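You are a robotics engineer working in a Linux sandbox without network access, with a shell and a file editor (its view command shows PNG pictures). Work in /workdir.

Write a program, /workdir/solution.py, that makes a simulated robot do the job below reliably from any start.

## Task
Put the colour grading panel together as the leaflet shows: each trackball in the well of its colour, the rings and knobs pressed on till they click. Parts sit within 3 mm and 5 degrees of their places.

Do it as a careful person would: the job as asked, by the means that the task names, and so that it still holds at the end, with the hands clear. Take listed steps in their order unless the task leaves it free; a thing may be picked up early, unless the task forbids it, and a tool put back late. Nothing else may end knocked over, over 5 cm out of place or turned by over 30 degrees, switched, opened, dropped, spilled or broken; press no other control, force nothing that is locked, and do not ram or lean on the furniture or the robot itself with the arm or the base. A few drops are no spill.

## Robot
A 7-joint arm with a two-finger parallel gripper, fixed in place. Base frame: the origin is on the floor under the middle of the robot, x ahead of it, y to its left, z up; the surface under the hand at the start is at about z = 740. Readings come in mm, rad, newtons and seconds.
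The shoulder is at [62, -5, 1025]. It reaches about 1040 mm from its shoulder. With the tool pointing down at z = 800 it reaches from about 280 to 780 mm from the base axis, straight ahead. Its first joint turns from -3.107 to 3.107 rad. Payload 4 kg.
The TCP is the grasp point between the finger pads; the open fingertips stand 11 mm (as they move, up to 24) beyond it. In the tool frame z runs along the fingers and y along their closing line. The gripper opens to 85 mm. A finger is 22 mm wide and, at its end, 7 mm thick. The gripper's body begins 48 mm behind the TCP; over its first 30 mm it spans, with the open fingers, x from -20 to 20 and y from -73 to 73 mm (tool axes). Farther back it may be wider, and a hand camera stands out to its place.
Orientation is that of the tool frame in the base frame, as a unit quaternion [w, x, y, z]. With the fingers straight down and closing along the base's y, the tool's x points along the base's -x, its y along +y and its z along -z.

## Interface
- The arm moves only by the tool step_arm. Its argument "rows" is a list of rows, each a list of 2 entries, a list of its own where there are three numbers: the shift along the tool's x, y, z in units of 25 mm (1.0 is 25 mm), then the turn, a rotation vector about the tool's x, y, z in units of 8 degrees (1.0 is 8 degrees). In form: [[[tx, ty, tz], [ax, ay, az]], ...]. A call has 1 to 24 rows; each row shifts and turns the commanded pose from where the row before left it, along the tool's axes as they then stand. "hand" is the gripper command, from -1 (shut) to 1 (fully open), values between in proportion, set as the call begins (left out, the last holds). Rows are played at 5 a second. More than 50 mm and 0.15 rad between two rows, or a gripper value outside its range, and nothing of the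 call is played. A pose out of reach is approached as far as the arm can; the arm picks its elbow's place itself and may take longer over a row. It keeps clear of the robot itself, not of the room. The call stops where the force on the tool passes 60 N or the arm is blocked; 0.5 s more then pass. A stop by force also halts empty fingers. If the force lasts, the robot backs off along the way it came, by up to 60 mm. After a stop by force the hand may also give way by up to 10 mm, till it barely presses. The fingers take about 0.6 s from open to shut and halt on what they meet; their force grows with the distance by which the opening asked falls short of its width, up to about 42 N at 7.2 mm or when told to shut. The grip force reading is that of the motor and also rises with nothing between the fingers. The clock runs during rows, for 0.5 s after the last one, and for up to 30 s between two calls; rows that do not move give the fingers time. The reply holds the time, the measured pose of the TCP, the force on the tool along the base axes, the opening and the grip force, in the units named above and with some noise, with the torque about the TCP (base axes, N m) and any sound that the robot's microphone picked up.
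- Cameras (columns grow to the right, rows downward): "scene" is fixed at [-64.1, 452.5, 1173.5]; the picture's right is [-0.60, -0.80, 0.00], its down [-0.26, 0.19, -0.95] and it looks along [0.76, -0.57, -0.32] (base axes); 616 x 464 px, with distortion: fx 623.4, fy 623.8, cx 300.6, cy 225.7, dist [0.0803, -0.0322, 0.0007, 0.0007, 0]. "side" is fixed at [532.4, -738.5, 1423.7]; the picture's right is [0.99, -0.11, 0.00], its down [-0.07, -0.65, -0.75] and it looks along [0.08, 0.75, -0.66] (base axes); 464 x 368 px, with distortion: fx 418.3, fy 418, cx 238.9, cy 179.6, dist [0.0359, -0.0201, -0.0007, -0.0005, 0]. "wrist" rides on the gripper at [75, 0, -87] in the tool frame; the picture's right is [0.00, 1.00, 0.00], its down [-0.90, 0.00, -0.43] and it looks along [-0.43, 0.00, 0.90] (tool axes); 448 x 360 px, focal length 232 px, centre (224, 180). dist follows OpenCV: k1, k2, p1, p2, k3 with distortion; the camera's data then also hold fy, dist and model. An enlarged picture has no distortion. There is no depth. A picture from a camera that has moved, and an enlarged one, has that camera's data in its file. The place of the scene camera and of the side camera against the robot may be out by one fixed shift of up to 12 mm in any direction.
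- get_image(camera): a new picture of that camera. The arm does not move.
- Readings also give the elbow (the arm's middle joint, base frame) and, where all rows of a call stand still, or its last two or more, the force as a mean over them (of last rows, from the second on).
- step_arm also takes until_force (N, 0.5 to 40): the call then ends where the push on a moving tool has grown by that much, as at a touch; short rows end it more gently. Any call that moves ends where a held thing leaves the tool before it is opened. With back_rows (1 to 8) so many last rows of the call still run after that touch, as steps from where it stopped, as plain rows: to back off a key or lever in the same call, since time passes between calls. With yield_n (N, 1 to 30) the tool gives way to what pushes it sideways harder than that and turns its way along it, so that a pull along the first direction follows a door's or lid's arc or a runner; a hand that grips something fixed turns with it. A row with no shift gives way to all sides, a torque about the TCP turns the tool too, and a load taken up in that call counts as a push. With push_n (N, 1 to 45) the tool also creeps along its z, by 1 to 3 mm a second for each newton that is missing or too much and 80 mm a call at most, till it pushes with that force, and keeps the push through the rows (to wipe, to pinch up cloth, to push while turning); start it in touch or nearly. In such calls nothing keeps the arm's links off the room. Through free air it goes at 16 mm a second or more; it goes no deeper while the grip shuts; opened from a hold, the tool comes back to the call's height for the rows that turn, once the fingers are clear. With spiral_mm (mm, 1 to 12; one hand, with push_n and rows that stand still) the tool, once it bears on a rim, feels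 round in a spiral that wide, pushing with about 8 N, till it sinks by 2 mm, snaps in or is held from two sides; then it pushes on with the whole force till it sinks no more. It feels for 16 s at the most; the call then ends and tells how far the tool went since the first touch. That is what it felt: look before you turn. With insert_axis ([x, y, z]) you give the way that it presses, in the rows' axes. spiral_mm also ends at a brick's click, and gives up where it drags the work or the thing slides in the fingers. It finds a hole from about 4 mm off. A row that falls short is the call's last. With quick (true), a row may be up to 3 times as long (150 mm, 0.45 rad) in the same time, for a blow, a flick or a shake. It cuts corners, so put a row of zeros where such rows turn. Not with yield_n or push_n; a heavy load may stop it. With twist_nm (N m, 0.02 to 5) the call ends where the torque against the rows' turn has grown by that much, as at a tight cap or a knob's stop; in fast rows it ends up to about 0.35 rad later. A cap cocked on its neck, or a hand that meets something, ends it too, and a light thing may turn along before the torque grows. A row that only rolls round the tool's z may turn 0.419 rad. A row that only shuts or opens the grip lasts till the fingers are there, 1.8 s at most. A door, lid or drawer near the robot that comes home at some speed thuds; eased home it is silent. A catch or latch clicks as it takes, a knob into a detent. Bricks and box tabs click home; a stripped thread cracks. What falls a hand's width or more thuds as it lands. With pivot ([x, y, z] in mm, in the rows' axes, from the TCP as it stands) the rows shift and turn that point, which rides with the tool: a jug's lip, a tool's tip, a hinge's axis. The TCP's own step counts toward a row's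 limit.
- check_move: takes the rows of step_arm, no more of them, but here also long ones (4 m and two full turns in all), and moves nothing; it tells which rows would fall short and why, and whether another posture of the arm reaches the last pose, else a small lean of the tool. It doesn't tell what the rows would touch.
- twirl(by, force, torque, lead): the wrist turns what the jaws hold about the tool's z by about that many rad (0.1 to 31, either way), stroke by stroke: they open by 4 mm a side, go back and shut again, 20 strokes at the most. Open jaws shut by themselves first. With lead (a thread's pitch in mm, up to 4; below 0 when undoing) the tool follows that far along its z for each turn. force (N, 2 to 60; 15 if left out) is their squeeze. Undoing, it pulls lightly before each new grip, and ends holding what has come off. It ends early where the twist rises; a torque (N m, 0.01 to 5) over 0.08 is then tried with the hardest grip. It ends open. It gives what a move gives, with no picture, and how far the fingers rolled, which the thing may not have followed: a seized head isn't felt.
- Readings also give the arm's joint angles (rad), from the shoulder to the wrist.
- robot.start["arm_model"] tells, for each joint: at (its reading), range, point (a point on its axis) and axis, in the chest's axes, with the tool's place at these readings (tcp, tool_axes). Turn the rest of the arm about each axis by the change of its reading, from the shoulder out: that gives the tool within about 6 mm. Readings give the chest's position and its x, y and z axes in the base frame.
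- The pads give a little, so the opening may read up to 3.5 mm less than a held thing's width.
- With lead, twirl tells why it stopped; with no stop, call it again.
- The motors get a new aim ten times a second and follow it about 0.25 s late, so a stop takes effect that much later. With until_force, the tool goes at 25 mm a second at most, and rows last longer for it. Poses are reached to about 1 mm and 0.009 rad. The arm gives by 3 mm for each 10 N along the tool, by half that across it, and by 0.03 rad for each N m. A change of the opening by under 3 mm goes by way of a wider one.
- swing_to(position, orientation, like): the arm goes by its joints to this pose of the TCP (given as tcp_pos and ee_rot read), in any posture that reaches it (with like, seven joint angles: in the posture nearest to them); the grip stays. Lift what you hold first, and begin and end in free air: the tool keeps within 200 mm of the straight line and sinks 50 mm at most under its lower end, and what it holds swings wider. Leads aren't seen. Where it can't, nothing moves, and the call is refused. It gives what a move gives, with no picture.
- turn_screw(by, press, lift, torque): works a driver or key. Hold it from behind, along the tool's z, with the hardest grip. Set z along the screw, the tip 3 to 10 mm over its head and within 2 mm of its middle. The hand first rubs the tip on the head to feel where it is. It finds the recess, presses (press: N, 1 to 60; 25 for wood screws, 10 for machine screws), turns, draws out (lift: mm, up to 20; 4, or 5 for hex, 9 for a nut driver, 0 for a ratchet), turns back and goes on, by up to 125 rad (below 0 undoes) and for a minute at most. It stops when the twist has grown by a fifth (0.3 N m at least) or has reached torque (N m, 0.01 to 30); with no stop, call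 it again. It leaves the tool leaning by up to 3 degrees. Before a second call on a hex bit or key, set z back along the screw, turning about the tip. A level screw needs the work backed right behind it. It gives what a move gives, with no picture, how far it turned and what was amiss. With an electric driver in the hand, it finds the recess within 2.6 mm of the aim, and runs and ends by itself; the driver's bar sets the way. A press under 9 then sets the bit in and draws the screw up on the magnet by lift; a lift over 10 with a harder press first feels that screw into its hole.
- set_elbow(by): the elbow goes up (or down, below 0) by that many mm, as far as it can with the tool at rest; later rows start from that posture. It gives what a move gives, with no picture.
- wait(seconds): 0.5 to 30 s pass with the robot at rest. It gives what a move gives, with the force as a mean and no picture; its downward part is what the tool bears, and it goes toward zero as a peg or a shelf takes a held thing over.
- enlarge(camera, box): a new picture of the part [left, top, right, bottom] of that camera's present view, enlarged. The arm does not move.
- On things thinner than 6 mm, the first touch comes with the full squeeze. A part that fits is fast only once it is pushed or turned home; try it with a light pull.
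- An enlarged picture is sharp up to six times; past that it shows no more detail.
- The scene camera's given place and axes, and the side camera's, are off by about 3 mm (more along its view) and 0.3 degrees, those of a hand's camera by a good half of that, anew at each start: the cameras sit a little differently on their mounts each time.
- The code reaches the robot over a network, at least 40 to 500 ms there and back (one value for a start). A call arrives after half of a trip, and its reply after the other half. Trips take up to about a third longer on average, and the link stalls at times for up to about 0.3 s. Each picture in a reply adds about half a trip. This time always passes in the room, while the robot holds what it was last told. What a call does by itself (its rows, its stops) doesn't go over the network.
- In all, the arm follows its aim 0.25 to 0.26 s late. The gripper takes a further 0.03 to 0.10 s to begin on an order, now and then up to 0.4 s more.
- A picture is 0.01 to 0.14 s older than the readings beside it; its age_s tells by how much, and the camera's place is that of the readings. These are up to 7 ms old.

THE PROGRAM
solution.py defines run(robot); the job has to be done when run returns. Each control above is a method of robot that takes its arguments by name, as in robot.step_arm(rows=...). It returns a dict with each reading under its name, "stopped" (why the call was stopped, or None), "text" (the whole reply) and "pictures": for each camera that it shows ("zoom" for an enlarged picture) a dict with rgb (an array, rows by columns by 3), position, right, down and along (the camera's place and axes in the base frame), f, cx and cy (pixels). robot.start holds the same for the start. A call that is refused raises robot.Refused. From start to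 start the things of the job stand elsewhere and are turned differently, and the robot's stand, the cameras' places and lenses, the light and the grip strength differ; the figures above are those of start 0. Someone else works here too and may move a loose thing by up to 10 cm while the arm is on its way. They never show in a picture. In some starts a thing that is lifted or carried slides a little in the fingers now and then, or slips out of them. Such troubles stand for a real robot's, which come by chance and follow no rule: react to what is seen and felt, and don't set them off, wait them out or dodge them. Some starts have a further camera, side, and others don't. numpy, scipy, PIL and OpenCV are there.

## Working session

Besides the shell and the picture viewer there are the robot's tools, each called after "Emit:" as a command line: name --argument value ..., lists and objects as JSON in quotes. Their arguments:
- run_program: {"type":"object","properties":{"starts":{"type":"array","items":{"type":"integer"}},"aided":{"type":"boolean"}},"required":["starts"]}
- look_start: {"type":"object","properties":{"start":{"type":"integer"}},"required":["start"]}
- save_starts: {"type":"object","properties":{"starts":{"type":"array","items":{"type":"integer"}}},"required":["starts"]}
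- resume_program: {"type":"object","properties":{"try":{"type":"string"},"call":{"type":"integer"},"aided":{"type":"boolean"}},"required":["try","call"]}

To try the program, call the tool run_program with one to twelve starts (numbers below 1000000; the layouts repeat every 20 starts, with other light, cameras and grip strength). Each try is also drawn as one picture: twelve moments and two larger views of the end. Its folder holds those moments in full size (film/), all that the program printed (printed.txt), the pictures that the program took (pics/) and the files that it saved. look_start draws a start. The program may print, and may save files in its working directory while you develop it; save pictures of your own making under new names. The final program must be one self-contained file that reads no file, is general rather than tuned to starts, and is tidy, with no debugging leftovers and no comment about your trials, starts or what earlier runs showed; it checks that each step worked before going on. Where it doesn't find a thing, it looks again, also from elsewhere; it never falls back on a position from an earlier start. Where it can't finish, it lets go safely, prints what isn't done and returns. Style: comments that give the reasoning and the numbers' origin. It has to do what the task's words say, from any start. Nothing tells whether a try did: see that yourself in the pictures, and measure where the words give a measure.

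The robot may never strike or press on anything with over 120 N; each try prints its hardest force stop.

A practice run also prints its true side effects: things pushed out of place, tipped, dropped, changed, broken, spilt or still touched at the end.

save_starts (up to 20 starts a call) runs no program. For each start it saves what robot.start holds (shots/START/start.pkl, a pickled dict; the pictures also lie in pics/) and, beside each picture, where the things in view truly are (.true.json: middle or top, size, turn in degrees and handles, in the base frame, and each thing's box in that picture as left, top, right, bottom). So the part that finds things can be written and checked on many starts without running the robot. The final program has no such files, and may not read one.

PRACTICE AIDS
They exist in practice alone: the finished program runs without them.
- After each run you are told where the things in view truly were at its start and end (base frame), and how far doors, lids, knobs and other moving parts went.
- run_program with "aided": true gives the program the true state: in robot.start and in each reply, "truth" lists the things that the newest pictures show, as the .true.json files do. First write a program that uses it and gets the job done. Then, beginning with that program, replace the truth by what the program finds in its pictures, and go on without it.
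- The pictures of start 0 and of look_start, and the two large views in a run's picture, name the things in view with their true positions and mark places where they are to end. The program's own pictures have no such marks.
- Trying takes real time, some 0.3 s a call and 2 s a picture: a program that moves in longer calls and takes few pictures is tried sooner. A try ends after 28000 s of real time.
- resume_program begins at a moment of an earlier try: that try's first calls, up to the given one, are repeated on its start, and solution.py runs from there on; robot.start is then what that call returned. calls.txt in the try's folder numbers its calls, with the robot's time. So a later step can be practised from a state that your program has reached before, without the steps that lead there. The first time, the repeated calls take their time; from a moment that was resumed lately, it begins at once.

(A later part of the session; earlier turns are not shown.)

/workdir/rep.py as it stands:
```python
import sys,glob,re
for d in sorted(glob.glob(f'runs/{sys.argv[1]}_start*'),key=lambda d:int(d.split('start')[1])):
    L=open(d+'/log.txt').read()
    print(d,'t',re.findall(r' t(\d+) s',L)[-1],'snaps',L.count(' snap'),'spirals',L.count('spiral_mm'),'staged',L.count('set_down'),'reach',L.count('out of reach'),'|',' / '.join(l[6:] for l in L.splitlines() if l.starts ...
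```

```bash
cd /workdir && python rep.py 018 | cut -c1-150; grep -n "==== fit ring" runs/018_start64/log.txt; awk '/==== fit ring\[-30. +85/,/==== fit ring\[-30. +0/' runs/018_start64/log.txt | cut -c1-330; for k in 61 79 69; do echo == $k; grep -B14 -A12 "^PRINT Try" runs/018_start$k/log.txt | grep " -> ring\|^look_at\|left the\|'hand': -1.0\|PRINT" | cut -c1-150; done
```

```text
runs/018_start61 t 403 snaps 7 spirals 0 staged 0 reach 0 | Trying again: the fingers missed the ring. / The panel is together. 
runs/018_start62 t 347 snaps 7 spirals 0 staged 0 reach 0 | The panel is together. 
runs/018_start63 t 375 snaps 7 spirals 0 staged 1 reach 0 | The panel is together. 
runs/018_start64 t 433 snaps 7 spirals 3 staged 1 reach 0 | The panel is together. 
runs/018_start67 t 329 snaps 7 spirals 0 staged 0 reach 0 | The panel is together. 
runs/018_start69 t 450 snaps 7 spirals 0 staged 0 reach 0 | Trying again: the ring slipped out. / Trying again: the ring slipped out. / The panel is t
runs/018_start71 t 394 snaps 7 spirals 0 staged 1 reach 0 | The panel is together. 
runs/018_start72 t 376 snaps 7 spirals 0 staged 1 reach 0 | The panel is together. 
runs/018_start73 t 374 snaps 7 spirals 0 staged 1 reach 0 | The panel is together. 
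runs/018_start75 t 425 snaps 7 spirals 2 staged 1 reach 0 | The panel is together. 
runs/018_start78 t 351 snaps 7 spirals 0 staged 0 reach 0 | The panel is together. 
runs/018_start79 t 397 snaps 7 spirals 0 staged 1 reach 0 | Trying again: the fingers missed the ring. / The panel is together. 
115:===== fit ring[-30.  85.   7.] t0 h0 s0.00
171:===== fit ring[-30.  -0.   7.] t0 h0 s0.00
205:===== fit ring[-30. -85.   7.] t0 h0 s0.00
===== fit ring[-30.  85.   7.] t0 h0 s0.00
plan 0.0 held[ 0.   0.  15.6] lean0.0 roll0.0 s0.00 slack 7 slide [0. 0. 0.] pick [-147.8  -72.1   -5.7] goal ring[-30.  85.   7.] t0 h0 s0.00 0.2s
  #78 t139 step_ 4 {'hand': 0.69} [-145.9  -72.3   59.1] y-10 l0 F[-0.4 -0.5  0.8] w71.7  
look_at ring[-147.8  -72.1  -21.3] t0 h-126 s0.85
  #79 pic 23
 -> ring[-147.8  -72.   -21.2] t0 h14 s0.86
plan 0.0 held[ 0.   0.  15.6] lean0.0 roll0.0 s0.00 slack 7 slide [0. 0. 0.] pick [-147.8  -72.    -5.7] goal ring[-30.  85.   7.] t0 h0 s0.00 0.2s
  #80 t141 step_ 2 {'hand': 0.69} [-147.5  -72.9   36.1] y-10 l0 F[-1.1  0.3  0.7] w71.7  
  #81 t142 step_ 3 {'until_force': 6} [-148.3  -70.4   23.1] y-10 l0 F[0.1 0.6 0.9] w71.7  
  #82 t143 step_ 3 {'until_force': 6} [-147.5  -71.6   10.9] y-10 l0 F[ 0.9 -0.3 -0.8] w71.7  
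  #83 t145 step_ 4 {'until_force': 6} [-148.1  -71.7   -5. ] y-10 l0 F[-1.2  0.2  0.4] w71.7  
  #84 t147 step_ 2 {'hand': -1.0} [-148.2  -71.5   -5.3] y-10 l0 F[-0.3  0.2  0.3] w57.0  
  #85 t148 step_ 2 {'until_force': 12} [-148.9  -71.3    1.4] y-10 l0 F[-0.7  1.2 -0.1] w57.0  
press_on
  #86 t152 step_ 15  [-30.4  85.2  48. ] y10 l0 F[-0.6  0.2 -0.3] w57.0  
  #87 pic 24
track [ 0. -0. -0.] -0.01 s0.99
load held[ 0.5  0.  15.9] lean-0.1 roll-0.0 s0.86
  #88 pic 25
 -> held[ 1.   0.6 14.3] lean-1.2 roll-0.6 s0.83
  #89 t154 step_ 3 {'until_force': 6} [-31.3  86.4  36.4] y10 l1 F[0.8 0.6 0.3] w57.0  
  #90 t155 step_ 1 {'until_force': 9} [-30.6  85.3  31.6] y10 l1 F[-0.1 -0.1 -0.1] w57.0  
  #91 t156 step_ 1 {'until_force': 9} [-31.2  86.3  27.8] y10 l1 F[-0.9 -1.6  0.9] w57.0  
  #92 t159 step_ 9 {'until_force': 9} [-30.   85.2  21.2] y10 l1 F[ 0.6 -0.3  0.7] w57.0  stopped in row 8: the force on the tool changed by as much as was asked; the commanded pose now lies on the row's line, as far along as the tool got
  #93 t160 step_ 2  [-30.8  84.8  24. ] y10 l1 F[ 0.7 -1.  -1. ] w57.0  
  #94 t162 step_ 3 {'push_n': 12, 'spiral_mm': 4} [-30.   85.1  19.9] y10 l1 F[0.2 0.5 0.8] w57.0  time_s: 161.8 tcp_pos: [655.0, 65.1, 799.1] ee_rot: [-0.004, 0.996, 0.086, -0.01] force: [0.2, 0.5, 0.8] mean force: [-1.83, 0.14, 5.96] moment: [-0.03, -0.03, 0.0] gripper_width: 57.0 grip_force: 20.3 joint angles: [0.15, 0.932, 0
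  #95 t164 step_ 5 {'until_force': 10} [-28.6  84.8  32. ] y10 l1 F[-0.4  0.3  0. ] w57.0  
  #96 t166 step_ 6  [-28.9  85.1  46.6] y10 l1 F[-0.2 -0.5 -0.6] w57.0  
  #97 pic 26
track [-0.1 -0.  -0. ] 0.05 s1.00
load held[ 1.   0.6 14.3] lean-1.2 roll-0.6 s0.83
  #98 pic 27
 -> held[ 0.1  0.1 13. ] lean-1.3 roll-1.4 s0.75
  #99 t168 step_ 3 {'until_force': 6} [-28.6  84.1  34.5] y10 l2 F[ 0.   0.5 -0.4] w57.0  
  #100 t169 step_ 1 {'until_force': 9} [-30.5  86.1  30.1] y10 l2 F[ 0.1  1.4 -0.6] w57.0  
  #101 t170 step_ 1 {'until_force': 9} [-29.7  84.5  26.1] y10 l2 F[ 0.5 -0.2 -0.2] w57.0  
  #102 t172 step_ 9 {'until_force': 9} [-30.   84.9  20.1] y10 l1 F[-2.8  0.   6.3] w57.0  
  #103 t173 step_ 2  [-30.   84.9  20.2] y10 l2 F[-0.9  0.6  5.1] w57.0  
  #104 t178 step_ 3 {'push_n': 16, 'spiral_mm': 4} [-30.6  84.9  20.3] y10 l1 F[-0.7  0.6 -0.4] w57.0  time_s: 177.6 tcp_pos: [654.2, 64.8, 799.5] ee_rot: [-0.007, 0.996, 0.085, -0.008] force: [-0.7, 0.6, -0.4] mean force: [-1.18, 0.89, 7.48] moment: [-0.02, 0.0, 0.0] gripper_width: 57.0 grip_force: 20.8 joint angles: [0.141, 0.
  #105 t179 step_ 5 {'until_force': 10} [-31.   84.6  31.9] y10 l1 F[-0.6 -0.6 -0.7] w57.0  
  #106 t181 step_ 6  [-29.5  85.9  44.9] y10 l2 F[ 0.8  0.5 -0.8] w57.0  
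  #107 pic 28
track [-0.  0.  0.] 0.02 s0.99
load held[ 0.1  0.1 13. ] lean-1.3 roll-1.4 s0.75
  #108 pic 29
 -> held[ 0.2  0.1 12.1] lean-1.2 roll-1.2 s0.75
  #109 t184 step_ 3 {'until_force': 6} [-28.8  84.8  34.2] y10 l2 F[0.5 0.1 0.5] w57.0  
  #110 t185 step_ 1 {'until_force': 9} [-29.7  84.5  28.9] y10 l2 F[-0.1 -0.6 -0.2] w57.0  
  #111 t186 step_ 1 {'until_force': 9} [-29.9  84.7  25.8] y10 l2 F[ 0.7  0.9 -1.2] w57.0  
  #112 t189 step_ 9 {'until_force': 9} [-30.2  85.   20.3] y10 l1 F[ 0.5 -0.6  1.5] w57.0  stopped in row 9: the force on the tool changed by as much as was asked; the commanded pose now lies on the row's line, as far along as the tool got
  #113 t190 step_ 2  [-30.5  85.   20.2] y10 l1 F[ 1.7  0.5 -1.7] w57.0 snap 
  #114 t198 step_ 3 {'push_n': 22, 'spiral_mm': 4} [-30.2  85.1  19.8] y10 l1 F[-0.7  0.7  0. ] w57.1  time_s: 197.7 tcp_pos: [654.6, 65.0, 799.0] ee_rot: [-0.006, 0.996, 0.088, -0.001] force: [-0.7, 0.7, 0.0] mean force: [-1.3, 0.22, 7.92] moment: [-0.09, -0.07, -0.03] gripper_width: 57.1 grip_force: 20.6 joint angles: [0.141, 
  #115 t199 step_ 2  [-30.4  84.8  21.7] y10 l1 F[ 0.4  0.  -1.5] w57.1 pop 
let_go
  #116 t200 step_ 2 {'hand': 0.58} [-30.5  85.1  21.9] y10 l1 F[-0.1 -0.6  0.4] w67.4  
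  #117 t202 step_ 5  [-29.7  84.6  58.2] y10 l1 F[-0.3 -0.6 -0.3] w67.4  
===== fit ring[-30.  -0.   7.] t0 h0 s0.00
plan 0.0 held[ 0.   0.  15.6] lean0.0 roll0.0 s0.00 slack 7 slide [0. 0. 0.] pick [-164.1 -186.5   -1.9] goal ring[-30.  -0.   7.] t0 h0 s0.00 0.2s
  #118 t205 step_ 9 {'hand': 0.69} [-162.  -187.3   56.8] y-23 l8 F[0.6 0.6 0.1] w72.6  
look_at ring[-166.3 -186.4  -17.3] t8 h-3 s0.82
  #119 pic 30
 -> ring[-166.1 -185.7  -21.2] t0 h144 s0.76
plan 0.0 held[ 0.   0.  15.6] lean0.0 roll0.0 s0.00 slack 7 slide [0. 0. 0.] pick [-166.1 -185.7   -5.7] goal ring[-30.  -0.   7.] t0 h0 s0.00 0.3s
  #120 t208 step_ 4 {'hand': 0.69} [-165.3 -185.5   57. ] y-20 l0 F[-0.5 -0.3  0.7] w72.6  
look_at ring[-166.1 -185.7  -21.2] t0 h144 s0.76
  #121 pic 31
 -> ring[-166.  -185.6  -21.2] t0 h24 s0.87
plan 0.0 held[ 0.   0.  15.6] lean0.0 roll0.0 s0.00 slack 7 slide [0. 0. 0.] pick [-166.  -185.6   -5.7] goal ring[-30.  -0.   7.] t0 h0 s0.00 0.2s
  #122 t210 step_ 2 {'hand': 0.69} [-165.2 -185.8   35.8] y-20 l0 F[-0.2 -0.1 -0.6] w72.6  
  #123 t211 step_ 3 {'until_force': 6} [-167.3 -185.3   25.3] y-20 l0 F[0.6 1.2 0.4] w72.6  
  #124 t212 step_ 3 {'until_force': 6} [-165.6 -186.1   10.4] y-20 l0 F[-0.1  0.4  0.4] w72.6  
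  #125 t214 step_ 4 {'until_force': 6} [-164.9 -184.9   -5.5] y-20 l0 F[-0.6  0.2 -0.5] w72.6  
  #126 t215 step_ 1 {'until_force': 4} [-166.3 -185.8   -5.7] y-20 l0 F[ 0.  -0.6 -0.3] w72.6  
  #127 t216 step_ 2 {'hand': -1.0} [-166.2 -185.7   -5.6] y-20 l0 F[0.1 0.1 0.4] w57.6  
  #128 t218 step_ 2 {'until_force': 12} [-164.9 -185.2    1.9] y-20 l0 F[-0.1  0.1 -0.8] w57.6  
press_on
  #129 t222 step_ 16  [-31.8  -0.6  48.6] y-0 l0 F[ 0.6  0.  -1.2] w57.6  
  #130 pic 32
track [ 0.  -0.1  0. ] -0.01 s1.01
load held[ 0.2 -0.  15.6] lean-0.2 roll-0.0 s0.87
  #131 pic 33
 -> held[ 0.5  0.6 14.9] lean-0.7 roll-0.2 s0.81
  #132 t224 step_ 3 {'until_force': 6} [-30.5   0.2  37.6] y0 l1 F[-0.8 -0.8 -0.6] w57.6  
  #133 t225 step_ 2 {'until_force': 9} [-30.7   1.1  32.8] y0 l1 F[-0.4  0.1 -0.4] w57.6  
  #134 t226 step_ 1 {'until_force': 9} [-29.7   1.1  27.9] y0 l1 F[ 0.8 -0.1 -1. ] w57.6  
  #135 t229 step_ 8 {'until_force': 9} [-29.8   0.3  22.4] y0 l1 F[-0.4 -0.8  0.3] w57.6 snap stopped in row 8: the force on the tool changed by as much as was asked; the commanded pose now lies on the row's line, as far along as the tool got
  #136 t230 step_ 1  [-29.8   0.3  22.4] y0 l1 F[-2.5 -0.9  0.5] w57.6  
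let_go
  #137 t231 step_ 2 {'hand': 0.58} [-29.    0.7  22.5] y-0 l1 F[-0.4  0.3 -0.1] w67.1  
  #138 t233 step_ 5  [-29.6  -0.1  58.2] y-0 l1 F[ 0.2 -0.1  0.5] w67.1  
===== fit ring[-30. -85.   7.] t0 h0 s0.00
plan 0.3 held[ 0.   0.  15.6] lean0.0 roll0.0 s0.00 slack 7 slide [-0. 12.  0.] pick [ -37.9 -260.8   -5.7] goal ring[-30. -85.   7.] t0 h0 s0.00 0.8s
  #139 t237 step_ 13 {'hand': 0.69} [ -37.1 -262.4   55.2] y-90 l0 F[ 1.1 -0.5  0.5] w72.1  
look_at ring[ -37.9 -260.8  -21.3] t0 h77 s0.84
  #140 pic 34
 -> ring[ -38.3 -260.5  -21.2] t0 h84 s0.75
plan 0.3 held[ 0.   0.  15.6] lean0.0 roll0.0 s0.00 slack 7 slide [ 6.  10.4  0. ] pick [ -38.3 -260.5   -5.7] goal ring[-30. -85.   7.] t0 h0 s0.00 0.7s
  #141 t239 step_ 2 {'hand': 0.69} [ -38.7 -261.3   35. ] y-90 l0 F[ 0.  -0.5  0.4] w72.1  
  #142 t240 step_ 3 {'until_force': 6} [ -37.2 -259.8   24.8] y-90 l0 F[-0.1 -0.1  0.2] w72.1  
  #143 t242 step_ 3 {'until_force': 6} [ -38.3 -260.6   10.5] y-90 l0 F[0.5 0.  0.5] w72.1  
  #144 t243 step_ 4 {'until_force': 6} [ -37.5 -259.    -4.9] y-90 l0 F[ 1.2  0.1 -0.2] w72.1  
  #145 t244 step_ 1 {'until_force': 4} [ -37.8 -260.7   -4. ] y-90 l0 F[ 0.2 -0.4 -0.2] w72.1  
  #146 t245 step_ 1 {'until_force': 4} [ -38.4 -260.3   -5.3] y-90 l0 F[-0.9  0.3  1.2] w72.1  
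  #147 t247 step_ 2 {'hand': -1.0} [ -38.6 -260.5   -5.8] y-90 l0 F[-0.7 -0.2 -0.1] w57.9  
  #148 t248 step_ 3 {'until_force': 12} [ -32.3 -250.1   -5.1] y-90 l0 F[-0.1 -0.1 -0.5] w57.9  
  #149 t250 step_ 5 {'until_force': 12} [ -32.9 -251.5   19.4] y-90 l0 F[ 0.1 -0.6 -0.1] w57.9  
press_on
  #150 t254 step_ 16  [-29.  -85.5  48.5] y-10 l0 F[-0.3  0.9 -0.2] w57.9  
  #151 pic 35
track [ 0.3  0.3 -0. ] -0.02 s1.01
load held[-0.  -0.  15.4] lean0.1 roll0.0 s0.75
  #152 pic 36
 -> held[ 0.7  0.1 15. ] lean-0.2 roll0.0 s0.82
  #153 t256 step_ 3 {'until_force': 6} [-30.3 -85.   36.8] y-10 l0 F[0.6 0.5 0.2] w57.9  
  #154 t257 step_ 1 {'until_force': 9} [-30.9 -84.   32.3] y-10 l0 F[ 0.   0.5 -0.8] w57.9  
  #155 t258 step_ 1 {'until_force': 9} [-30.6 -84.1  29.1] y-10 l0 F[ 0.5  0.7 -0.7] w57.9  
  #156 t261 step_ 9 {'until_force': 9} [-30.2 -85.1  22.3] y-10 l0 F[-0.1 -0.5  0.2] w57.9 snap stopped in row 9: the force on the tool changed by as much as was asked; the commanded pose now lies on the row's line, as far along as the tool got
  #157 t262 step_ 1  [-30.2 -85.1  22.3] y-10 l0 F[-0.5 -0.2  0.2] w57.9  
let_go
  #158 t263 step_ 2 {'hand': 0.58} [-31.  -85.5  22.4] y-10 l0 F[ 0.1 -0.4 -0.5] w67.0  
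  #159 t265 step_ 5  [-30.3 -85.5  58. ] y-10 l0 F[ 0.4  0.2 -0.5] w67.0  
===== fit knob[ 42.  105.   11.5] t0 h0 s0.00
plan 0.4 held[ 0.   0.  19.4] lean0.0 roll0.0 s0.00 slack 7 slide [0. 0. 0.] pick [-138.2  233.1   -0.1] goal knob[ 42.  105.   11.5] t0 h0 s0.00 0.5s
  #160 t268 step_ 10 {'hand': -0.19} [-138.2  231.7   55.9] y-60 l0 F[ 0.   0.8 -0.3] w33.9  
look_at knob[-138.2  233.1  -19.5] t0 h-106 s0.92
  #161 pic 37
 -> knob[-138.1  233.   -19.5] t0 h130 s0.99
plan 0.4 held[ 0.   0.  19.4] lean0.0 roll0.0 s0.00 slack 7 slide [0. 0. 0.] pick [-138.1  233.    -0.1] goal knob[ 42.  105.   11.5] t0 h0 s0.00 0.5s
  #162 t271 step_ 1 {'hand': -0.19} [-137.6  231.7   42.1] y-60 l0 F[-0.5 -0.2  0.9] w33.9  
  #163 t272 step_ 3 {'until_force': 6} [-137.8  234.6   31.2] y-60 l0 F[0.4 0.  0. ] w33.9  
  #164 t274 step_ 4 {'until_force': 6} [-138.3  234.5   14.5] y-60 l0 F[-0.5 -0.6  1.5] w33.9  
  #165 t275 step_ 3 {'until_force': 6} [-138.4  232.9   -0.1] y-60 l0 F[ 0.2 -0.2  0. ] w33.9  
  #166 t276 step_ 2 {'hand': -1.0} [-138.5  233.    -0.2] y-60 l0 F[ 0.2  0.5 -0.2] w19.8  
  #167 t278 step_ 2 {'until_force': 12} [-138.8  233.1    6.2] y-60 l0 F[-0.2  0.6 -0.2] w19.8  
press_on
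  #168 t282 step_ 16  [ 42.1 105.   57.3] y10 l0 F[-0.4  0.7 -0.1] w19.8  
  #169 pic 38
track [-0.1 -0.2  0. ] 0.01 s0.91
load held[ 0.3 -0.  19.3] lean-0.2 roll-0.0 s0.99
  #170 pic 39
 -> held[ 0.6 -0.1 18.7] lean-0.6 roll-0.1 s0.96
  #171 t284 step_ 2 {'until_force': 6} [ 40.8 104.8  49.9] y10 l1 F[-0.6 -0.9 -0.8] w19.8  
  #172 t285 step_ 1 {'until_force': 9} [ 42.3 105.1  45.8] y10 l0 F[-1.1 -0.3  0.9] w19.8  
  #173 t286 step_ 1 {'until_force': 9} [ 41.2 104.7  40.8] y10 l1 F[-0.7 -1.2 -0.2] w19.8  
  #174 t288 step_ 12 {'until_force': 9} [ 41.9 105.2  30.4] y10 l0 F[ 0.6 -1.4  0.8] w19.8 snap stopped in row 11: the force on the tool changed by as much as was asked; the commanded pose now lies on the row's line, as far along as the tool got
  #175 t289 step_ 1  [ 41.9 105.1  30.4] y10 l1 F[ 0.4 -0.4 -0.7] w19.8  
let_go
  #176 t291 step_ 2 {'hand': -0.31} [ 41.9 105.1  30.3] y10 l1 F[0.3 0.2 0.1] w29.2  
  #177 t292 step_ 4  [ 42.2 106.2  58.6] y10 l1 F[-0.2  0.3 -0.3] w29.2  
===== fit knob[42.  35.  11.5] t0 h0 s0.00
  #178 t295 step_ 9 {'hand': 1.0} [-252.    55.5   65.8] y6 l10 F[ 0.2 -0.8  0.4] w85.1  
look_at knob[-199.1   56.8  -28.8] t90 h-176 s0.98
  #179 pic 40
  #180 t300 step_ 11 {'hand': 1.0} [-205.5   65.1   61.9] y-40 l20 F[-0.2 -0.3 -0.2] w85.1  
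  #181 pic 41
  #182 t303 step_ 13 {'hand': 1.0} [-206.3   50.4   60.6] y51 l20 F[0.3 0.7 0.4] w85.1  
  #183 pic 42
 -> knob[-198.6   56.8  -28.8] t90 h-176 s0.75
plan 2.7 held[ 6.   0.  20.9] lean-90.0 roll0.0 s0.00 slack 7 slide [0. 0. 0.] pick [-204.3   52.8   -8.2] goal knob[ -81.  -216.   -15.2] t35 h0 s0.75 10.9s
  #184 t314 step_ 10 {'hand': -0.19} [-204.2   51.9   59.6] y4 l10 F[-0.6 -0.5  0. ] w34.5  
look_at knob[-198.6   56.8  -28.8] t90 h-176 s0.75
  #185 pic 43
 -> knob[-198.6   56.8  -28.8] t90 h-176 s0.75
  #186 t315 step_ 2 {'hand': -0.19} [-204.1   52.7   33.7] y4 l10 F[ 0.  -0.3  0.4] w34.5  
  #187 t317 step_ 3 {'until_force': 6} [-205.3   51.6   22.2] y4 l10 F[ 0.  -0.2  0.3] w34.5  
  #188 t318 step_ 3 {'until_force': 6} [-204.1   53.5    5.4] y4 l10 F[0.8 0.6 0.2] w34.5  
  #189 t319 step_ 3 {'until_force': 6} [-204.9   53.    -6.9] y4 l10 F[-0.6  0.3  0.5] w34.5  
  #190 t320 step_ 1 {'until_force': 4} [-204.5   52.9   -7.9] y4 l10 F[0.5 0.3 1. ] w34.5  
  #191 t321 step_ 2 {'hand': -1.0} [-204.5   52.9   -8. ] y4 l10 F[0.6 0.4 0. ] w20.4  
  #192 t323 step_ 2 {'until_force': 12} [-204.6   52.5   -1.8] y4 l10 F[-0.1 -0.6  0.2] w20.4  
set_down
  #193 t328 step_ 24  [ -96.  -204.2   67.6] y-100 l50 F[0.5 0.5 1.3] w20.4  
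  #194 t331 step_ 10  [ -86.5 -230.    13.2] y-110 l55 F[ 0.4 -0.4 -0.6] w20.4  
  #195 t333 step_ 7 {'until_force': 2.5} [ -86.1 -229.     1. ] y-110 l55 F[0.3 0.1 1.5] w20.4  stopped in row 7: the force on the tool changed by as much as was asked; the commanded pose now lies on the row's line, as far along as the tool got
let_go
  #196 t334 step_ 2 {'hand': -0.31} [ -86.1 -229.1    1. ] y-110 l55 F[ 0.2  0.7 -0.2] w29.5  
  #197 t337 step_ 9  [ -85.  -229.5   69.4] y-110 l55 F[-0.3  0.2  0.3] w29.3  
plan 0.0 held[ 0.   0.  19.4] lean0.0 roll0.0 s0.00 slack 7 slide [0. 0. 0.] pick [-131.1 -278.2   -0.1] goal knob[42.  35.  11.5] t0 h0 s0.00 0.3s
  #198 t342 step_ 18 {'hand': -0.19} [-133.  -278.9   58.4] y-30 l0 F[-0.5  0.   0.1] w34.5  
look_at knob[-131.1 -278.2  -19.5] t0 h99 s0.94
  #199 pic 44
 -> knob[-131.  -278.   -19.5] t0 h81 s0.99
plan 0.0 held[ 0.   0.  19.4] lean0.0 roll0.0 s0.00 slack 7 slide [0. 0. 0.] pick [-131.  -278.    -0.1] goal knob[42.  35.  11.5] t0 h0 s0.00 0.6s
  #200 t344 step_ 1 {'hand': -0.19} [-131.2 -278.5   42.1] y-30 l0 F[ 0.2 -0.1  1.1] w34.5  
  #201 t346 step_ 3 {'until_force': 6} [-131.5 -278.    29.4] y-30 l0 F[0.3 0.1 0. ] w34.5  
  #202 t347 step_ 3 {'until_force': 6} [-130.4 -278.6   16.1] y-30 l0 F[ 0.8 -0.1  0.7] w34.5  
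  #203 t349 step_ 4 {'until_force': 6} [-130.8 -277.    -0. ] y-30 l0 F[ 0.5 -0.4 -0.3] w34.5  
  #204 t350 step_ 1 {'until_force': 4} [-129.9 -278.     0.6] y-30 l0 F[-0.3  0.4 -0.3] w34.5  
  #205 t351 step_ 1 {'until_force': 4} [-131.2 -278.4   -0.7] y-30 l0 F[-0.9 -0.5  0. ] w34.5  
  #206 t352 step_ 2 {'hand': -1.0} [-131.5 -277.6   -0.5] y-30 l0 F[0.3 0.2 0.4] w20.4  
  #207 t353 step_ 2 {'until_force': 12} [-131.3 -278.3    6.3] y-30 l0 F[-0.7 -0.6  0.4] w20.4  
press_on
  #208 t358 step_ 21  [40.5 35.6 56.8] y-0 l0 F[-0.2  0.5  0.3] w20.4  
  #209 pic 45
track [ 0.1  0.1 -0. ] 0.01 s0.99
load held[ 0.7  0.  19. ] lean-0.1 roll0.0 s0.99
  #210 pic 46
 -> held[ 1.   0.2 18. ] lean-0.2 roll-0.3 s0.99
  #211 t361 step_ 2 {'until_force': 6} [41.2 34.4 49.4] y-0 l0 F[-0.8  0.  -0.2] w20.4  
  #212 t362 step_ 1 {'until_force': 9} [39.7 35.  43.6] y-0 l0 F[-0.2 -0.1  0.2] w20.4  
  #213 t362 step_ 1 {'until_force': 9} [41.8 35.6 41.7] y-0 l0 F[-0.5 -0.4 -0.5] w20.4  
  #214 t366 step_ 13 {'until_force': 9} [41.5 35.2 30.1] y-0 l0 F[-2.6 -0.8  0.1] w20.4 snap stopped in row 13: the force on the tool changed by as much as was asked; the commanded pose now lies on the row's line, as far along as the tool got
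  #215 t367 step_ 1  [41.6 35.3 30. ] y-0 l0 F[-4.  -1.9  1.5] w20.4  
let_go
  #216 t369 step_ 2 {'hand': -0.31} [41.6 35.3 30.1] y-0 l0 F[ 0.7 -0.1  0.2] w29.2  
  #217 t370 step_ 5  [43.4 35.5 59.1] y-0 l0 F[-0.2  0.5  0.4] w29.2  
===== fit knob[ 42.  -35.   11.5] t0 h0 s0.00
plan 0.2 held[ 0.   0.  19.4] lean0.0 roll0.0 s0.00 slack 7 slide [0. 0. 0.] pick [-204.2 -275.1  -11.1] goal knob[ 42.  -35.   11.5] t0 h0 s0.00 0.2s
  #218 t373 step_ 11 {'hand': -0.19} [-205.6 -274.5   57.7] y-0 l0 F[ 0.1 -0.3 -0.3] w34.2  
look_at knob[-204.2 -275.1  -30.5] t0 h32 s0.98
  #219 pic 47
 -> knob[-204.3 -274.8  -30.5] t0 h176 s0.99
plan 0.2 held[ 0.   0.  19.4] lean0.0 roll0.0 s0.00 slack 7 slide [0. 0. 0.] pick [-204.3 -274.8  -11.1] goal knob[ 42.  -35.   11.5] t0 h0 s0.00 0.4s
  #220 t377 step_ 2 {'hand': -0.19} [-202.9 -274.8   30.3] y-0 l0 F[ 0.4 -0.3  0.4] w34.2  
  #221 t378 step_ 3 {'until_force': 6} [-204.1 -275.3   19.9] y-0 l0 F[ 0.  -0.2  0. ] w34.2  
  #222 t379 step_ 3 {'until_force': 6} [-204.8 -275.3    5.2] y-0 l0 F[ 0.1  0.5 -0.3] w34.2  
  #223 t381 step_ 4 {'until_force': 6} [-204.3 -274.5  -11.6] y-0 l0 F[-0.1  0.2  0.3] w34.2  
  #224 t382 step_ 2 {'hand': -1.0} [-204.2 -274.7  -11.3] y-0 l0 F[-0.1 -0.5  0.7] w20.3  
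  #225 t383 step_ 2 {'until_force': 12} [-204.4 -274.5   -5. ] y-0 l0 F[-0.1  0.2  0.7] w20.3  
press_on
  #226 t388 step_ 21  [ 43.4 -37.   56.1] y0 l0 F[-0.9 -0.6  0. ] w20.3  
  #227 pic 48
track [-0.3 -0.  -0. ] 0.04 s0.98
load held[-0.1  0.  19.2] lean0.0 roll0.0 s0.99
  #228 pic 49
 -> held[ 0.5  0.5 18.4] lean-0.1 roll0.2 s1.02
  #229 t391 step_ 2 {'until_force': 6} [ 42.4 -34.6  49.4] y0 l0 F[-0.2  0.1  0.6] w20.3  
  #230 t392 step_ 1 {'until_force': 9} [ 42.1 -33.6  45.3] y0 l0 F[-0.4  0.2 -1.2] w20.3  
  #231 t393 step_ 1 {'until_force': 9} [ 40.8 -34.4  41. ] y0 l1 F[-0.9  0.1  0.1] w20.3  
  #232 t396 step_ 12 {'until_force': 9} [ 42.2 -34.7  30. ] y0 l0 F[ 0.6 -1.4  0.8] w20.3 snap stopped in row 11: the force on the tool changed by as much as was asked; the commanded pose now lies on the row's line, as far along as the tool got
  #233 t396 step_ 1  [ 42.2 -34.7  30. ] y0 l0 F[-0.6 -0.2 -1.6] w20.3  
let_go
  #234 t398 step_ 2 {'hand': -0.31} [ 42.2 -34.8  31.2] y0 l0 F[ 0.6  0.  -0.7] w29.7  
  #235 t400 step_ 5  [ 42.6 -35.9  57.8] y0 l0 F[ 0.2 -0.7 -0.4] w29.7  
===== fit knob[  42.  -105.    11.5] t0 h0 s0.00
plan 0.0 held[ 0.   0.  19.4] lean0.0 roll0.0 s0.00 slack 7 slide [0. 0. 0.] pick [ -81.4 -216.2   -0.1] goal knob[  42.  -105.    11.5] t0 h0 s0.00 0.3s
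  #236 t402 step_ 7 {'hand': -0.19} [ -78.5 -215.7   60.3] y-20 l0 F[-0.3  0.9 -0.2] w34.5  
look_at knob[ -81.4 -216.2  -19.5] t0 h0 s0.75
  #237 pic 50
 -> knob[ -84.5 -225.   -19.5] t0 h-15 s0.99
plan 0.0 held[ 0.   0.  19.4] lean0.0 roll0.0 s0.00 slack 7 slide [0. 0. 0.] pick [ -84.5 -225.    -0.1] goal knob[  42.  -105.    11.5] t0 h0 s0.00 0.3s
  #238 t405 step_ 2 {'hand': -0.19} [ -82.9 -224.9   57.9] y-20 l0 F[-0.5  0.2  0. ] w34.5  
look_at knob[ -84.5 -225.   -19.5] t0 h-15 s0.99
  #239 pic 51
 -> knob[ -84.7 -225.2  -19.5] t0 h135 s0.99
plan 0.0 held[ 0.   0.  19.4] lean0.0 roll0.0 s0.00 slack 7 slide [0. 0. 0.] pick [ -84.7 -225.2   -0.1] goal knob[  42.  -105.    11.5] t0 h0 s0.00 0.3s
  #240 t408 step_ 1 {'hand': -0.19} [ -84.8 -225.5   41.8] y-20 l0 F[ 0.  -0.4 -0.1] w34.5  
  #241 t410 step_ 3 {'until_force': 6} [ -84.2 -225.3   28.4] y-20 l0 F[-0.3  0.   0.1] w34.5  
  #242 t411 step_ 3 {'until_force': 6} [ -86.1 -224.6   17.3] y-20 l0 F[0.2 0.  0.6] w34.5  
  #243 t413 step_ 4 {'until_force': 6} [ -84.6 -224.8    0.6] y-20 l0 F[-1.   0.7  0.4] w34.5  
  #244 t414 step_ 2 {'hand': -1.0} [ -83.7 -224.4    0.9] y-20 l0 F[1.6 0.1 1. ] w19.6  
  #245 t415 step_ 2 {'until_force': 12} [ -83.8 -225.2    6.7] y-20 l0 F[-0.3 -0.8  0.6] w19.6  
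press_on
  #246 t419 step_ 14  [  44.2 -105.3   57.8] y-10 l0 F[ 0.1  0.  -0.2] w19.6  
  #247 pic 52
track [0.  0.3 0. ] -0.04 s0.97
load held[-0.6  0.  20.4] lean0.0 roll0.0 s0.99
  #248 pic 53
 -> held[-0.3  0.  19.2] lean-0.2 roll0.0 s1.03
  #249 t421 step_ 2 {'until_force': 6} [  42.  -105.6   51.8] y-10 l0 F[-1.2 -0.1  0.1] w19.6  
  #250 t422 step_ 2 {'until_force': 9} [  42.2 -105.9   45.2] y-10 l0 F[ 0.2 -0.5 -1.8] w19.6  
  #251 t423 step_ 1 {'until_force': 9} [  42.  -104.7   42.1] y-10 l0 F[-0.5 -0.7  0.1] w19.6  
  #252 t427 step_ 12 {'until_force': 9} [  42.8 -105.1   31.4] y-10 l0 F[ 1.4 -2.2  0.8] w19.6 snap stopped in row 12: the force on the tool changed by as much as was asked; the commanded pose now lies on the row's line, as far along as the tool got
  #253 t428 step_ 1  [  42.8 -105.1   31.4] y-10 l0 F[ 1.1 -2.3  0.3] w19.6  
let_go
  #254 t429 step_ 2 {'hand': -0.31} [  42.3 -103.7   31.2] y-10 l0 F[ 0.  -0.4 -0.6] w29.4  
  #255 t430 step_ 4  [  42.8 -104.7   58.3] y-10 l0 F[ 0.2 -0.2  0.5] w29.4  
  #256 t433 step_ 7 {'hand': 1.0} [-53.3   1.5 201.4] y-1 l10 F[-0.3  0.1 -0.6] w85.0  
  #257 pic 54
track [-0.  -0.4 -0. ] 0.02 s1.00
  #258 pic 55
is_home True
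  #259 pic 56
is_home True
  #260 pic 57
is_home True
  #261 pic 58
is_home True
  #262 pic 59
is_home True
  #263 pic 60
is_home True
  #264 pic 61
is_home True
  #265 pic 62
is_home True
  #266 pic 63
is_home True
  #267 pic 64
is_home True
PRINT The panel is together.
== 61
 -> ring[-157.  -171.3  -21.3] t0 h-41 s0.83
  #86 t168 step_ 2 {'hand': -1.0} [-156.9 -171.6   -4.5] y-20 l0 F[-0.1  0.1  2.3] w0.0  
PRINT Trying again: the fingers missed the ring.
look_at ring[-109.1 -216.6  -21.2] t0 h-110 s0.85
 -> ring[-108.9 -216.9  -21.2] t0 h-41 s0.84
== 79
  #88 t143 step_ 2 {'hand': -1.0} [-147.9  -90.1   -4.1] y-20 l0 F[-0.4 -0.1  3.6] w0.0  
PRINT Trying again: the fingers missed the ring.
look_at ring[-132.7    8.2  -21.2] t0 h98 s0.91
 -> ring[-132.9    8.1  -21.2] t0 h-168 s0.88
== 69
  #86 t171 step_ 2 {'hand': -1.0} [ -44.7 -209.8   -6. ] y-20 l0 F[0.  0.  1.2] w57.9  
  #88 t176 step_ 20  [-37.8 -43.2  57.6] y-3 l0 F[-0.1  2.4  0.7] w0.0  stopped in row 13: the held thing left the tool; the commanded pose is now the
PRINT Trying again: the ring slipped out.
look_at ring[-38.4 -54.   17.3] t22 h108 s0.76
 -> ring[-38.5 -53.8  17.9] t24 h110 s0.70
  #121 t229 step_ 2 {'hand': -1.0} [-169.1 -203.5   -5.8] y-30 l0 F[-0.2 -0.3 -0.1] w56.7  
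  #123 t234 step_ 18  [-75.  -60.5  57.2] y-9 l0 F[-0.4  1.1  0.1] w0.0  stopped in row 13: the held thing left the tool; the commanded pose is now th
PRINT Trying again: the ring slipped out.
look_at ring[-129.5 -144.   -21.2] t0 h-124 s0.92
 -> ring[-147.2  -84.6  -21.3] t0 h149 s0.76
```

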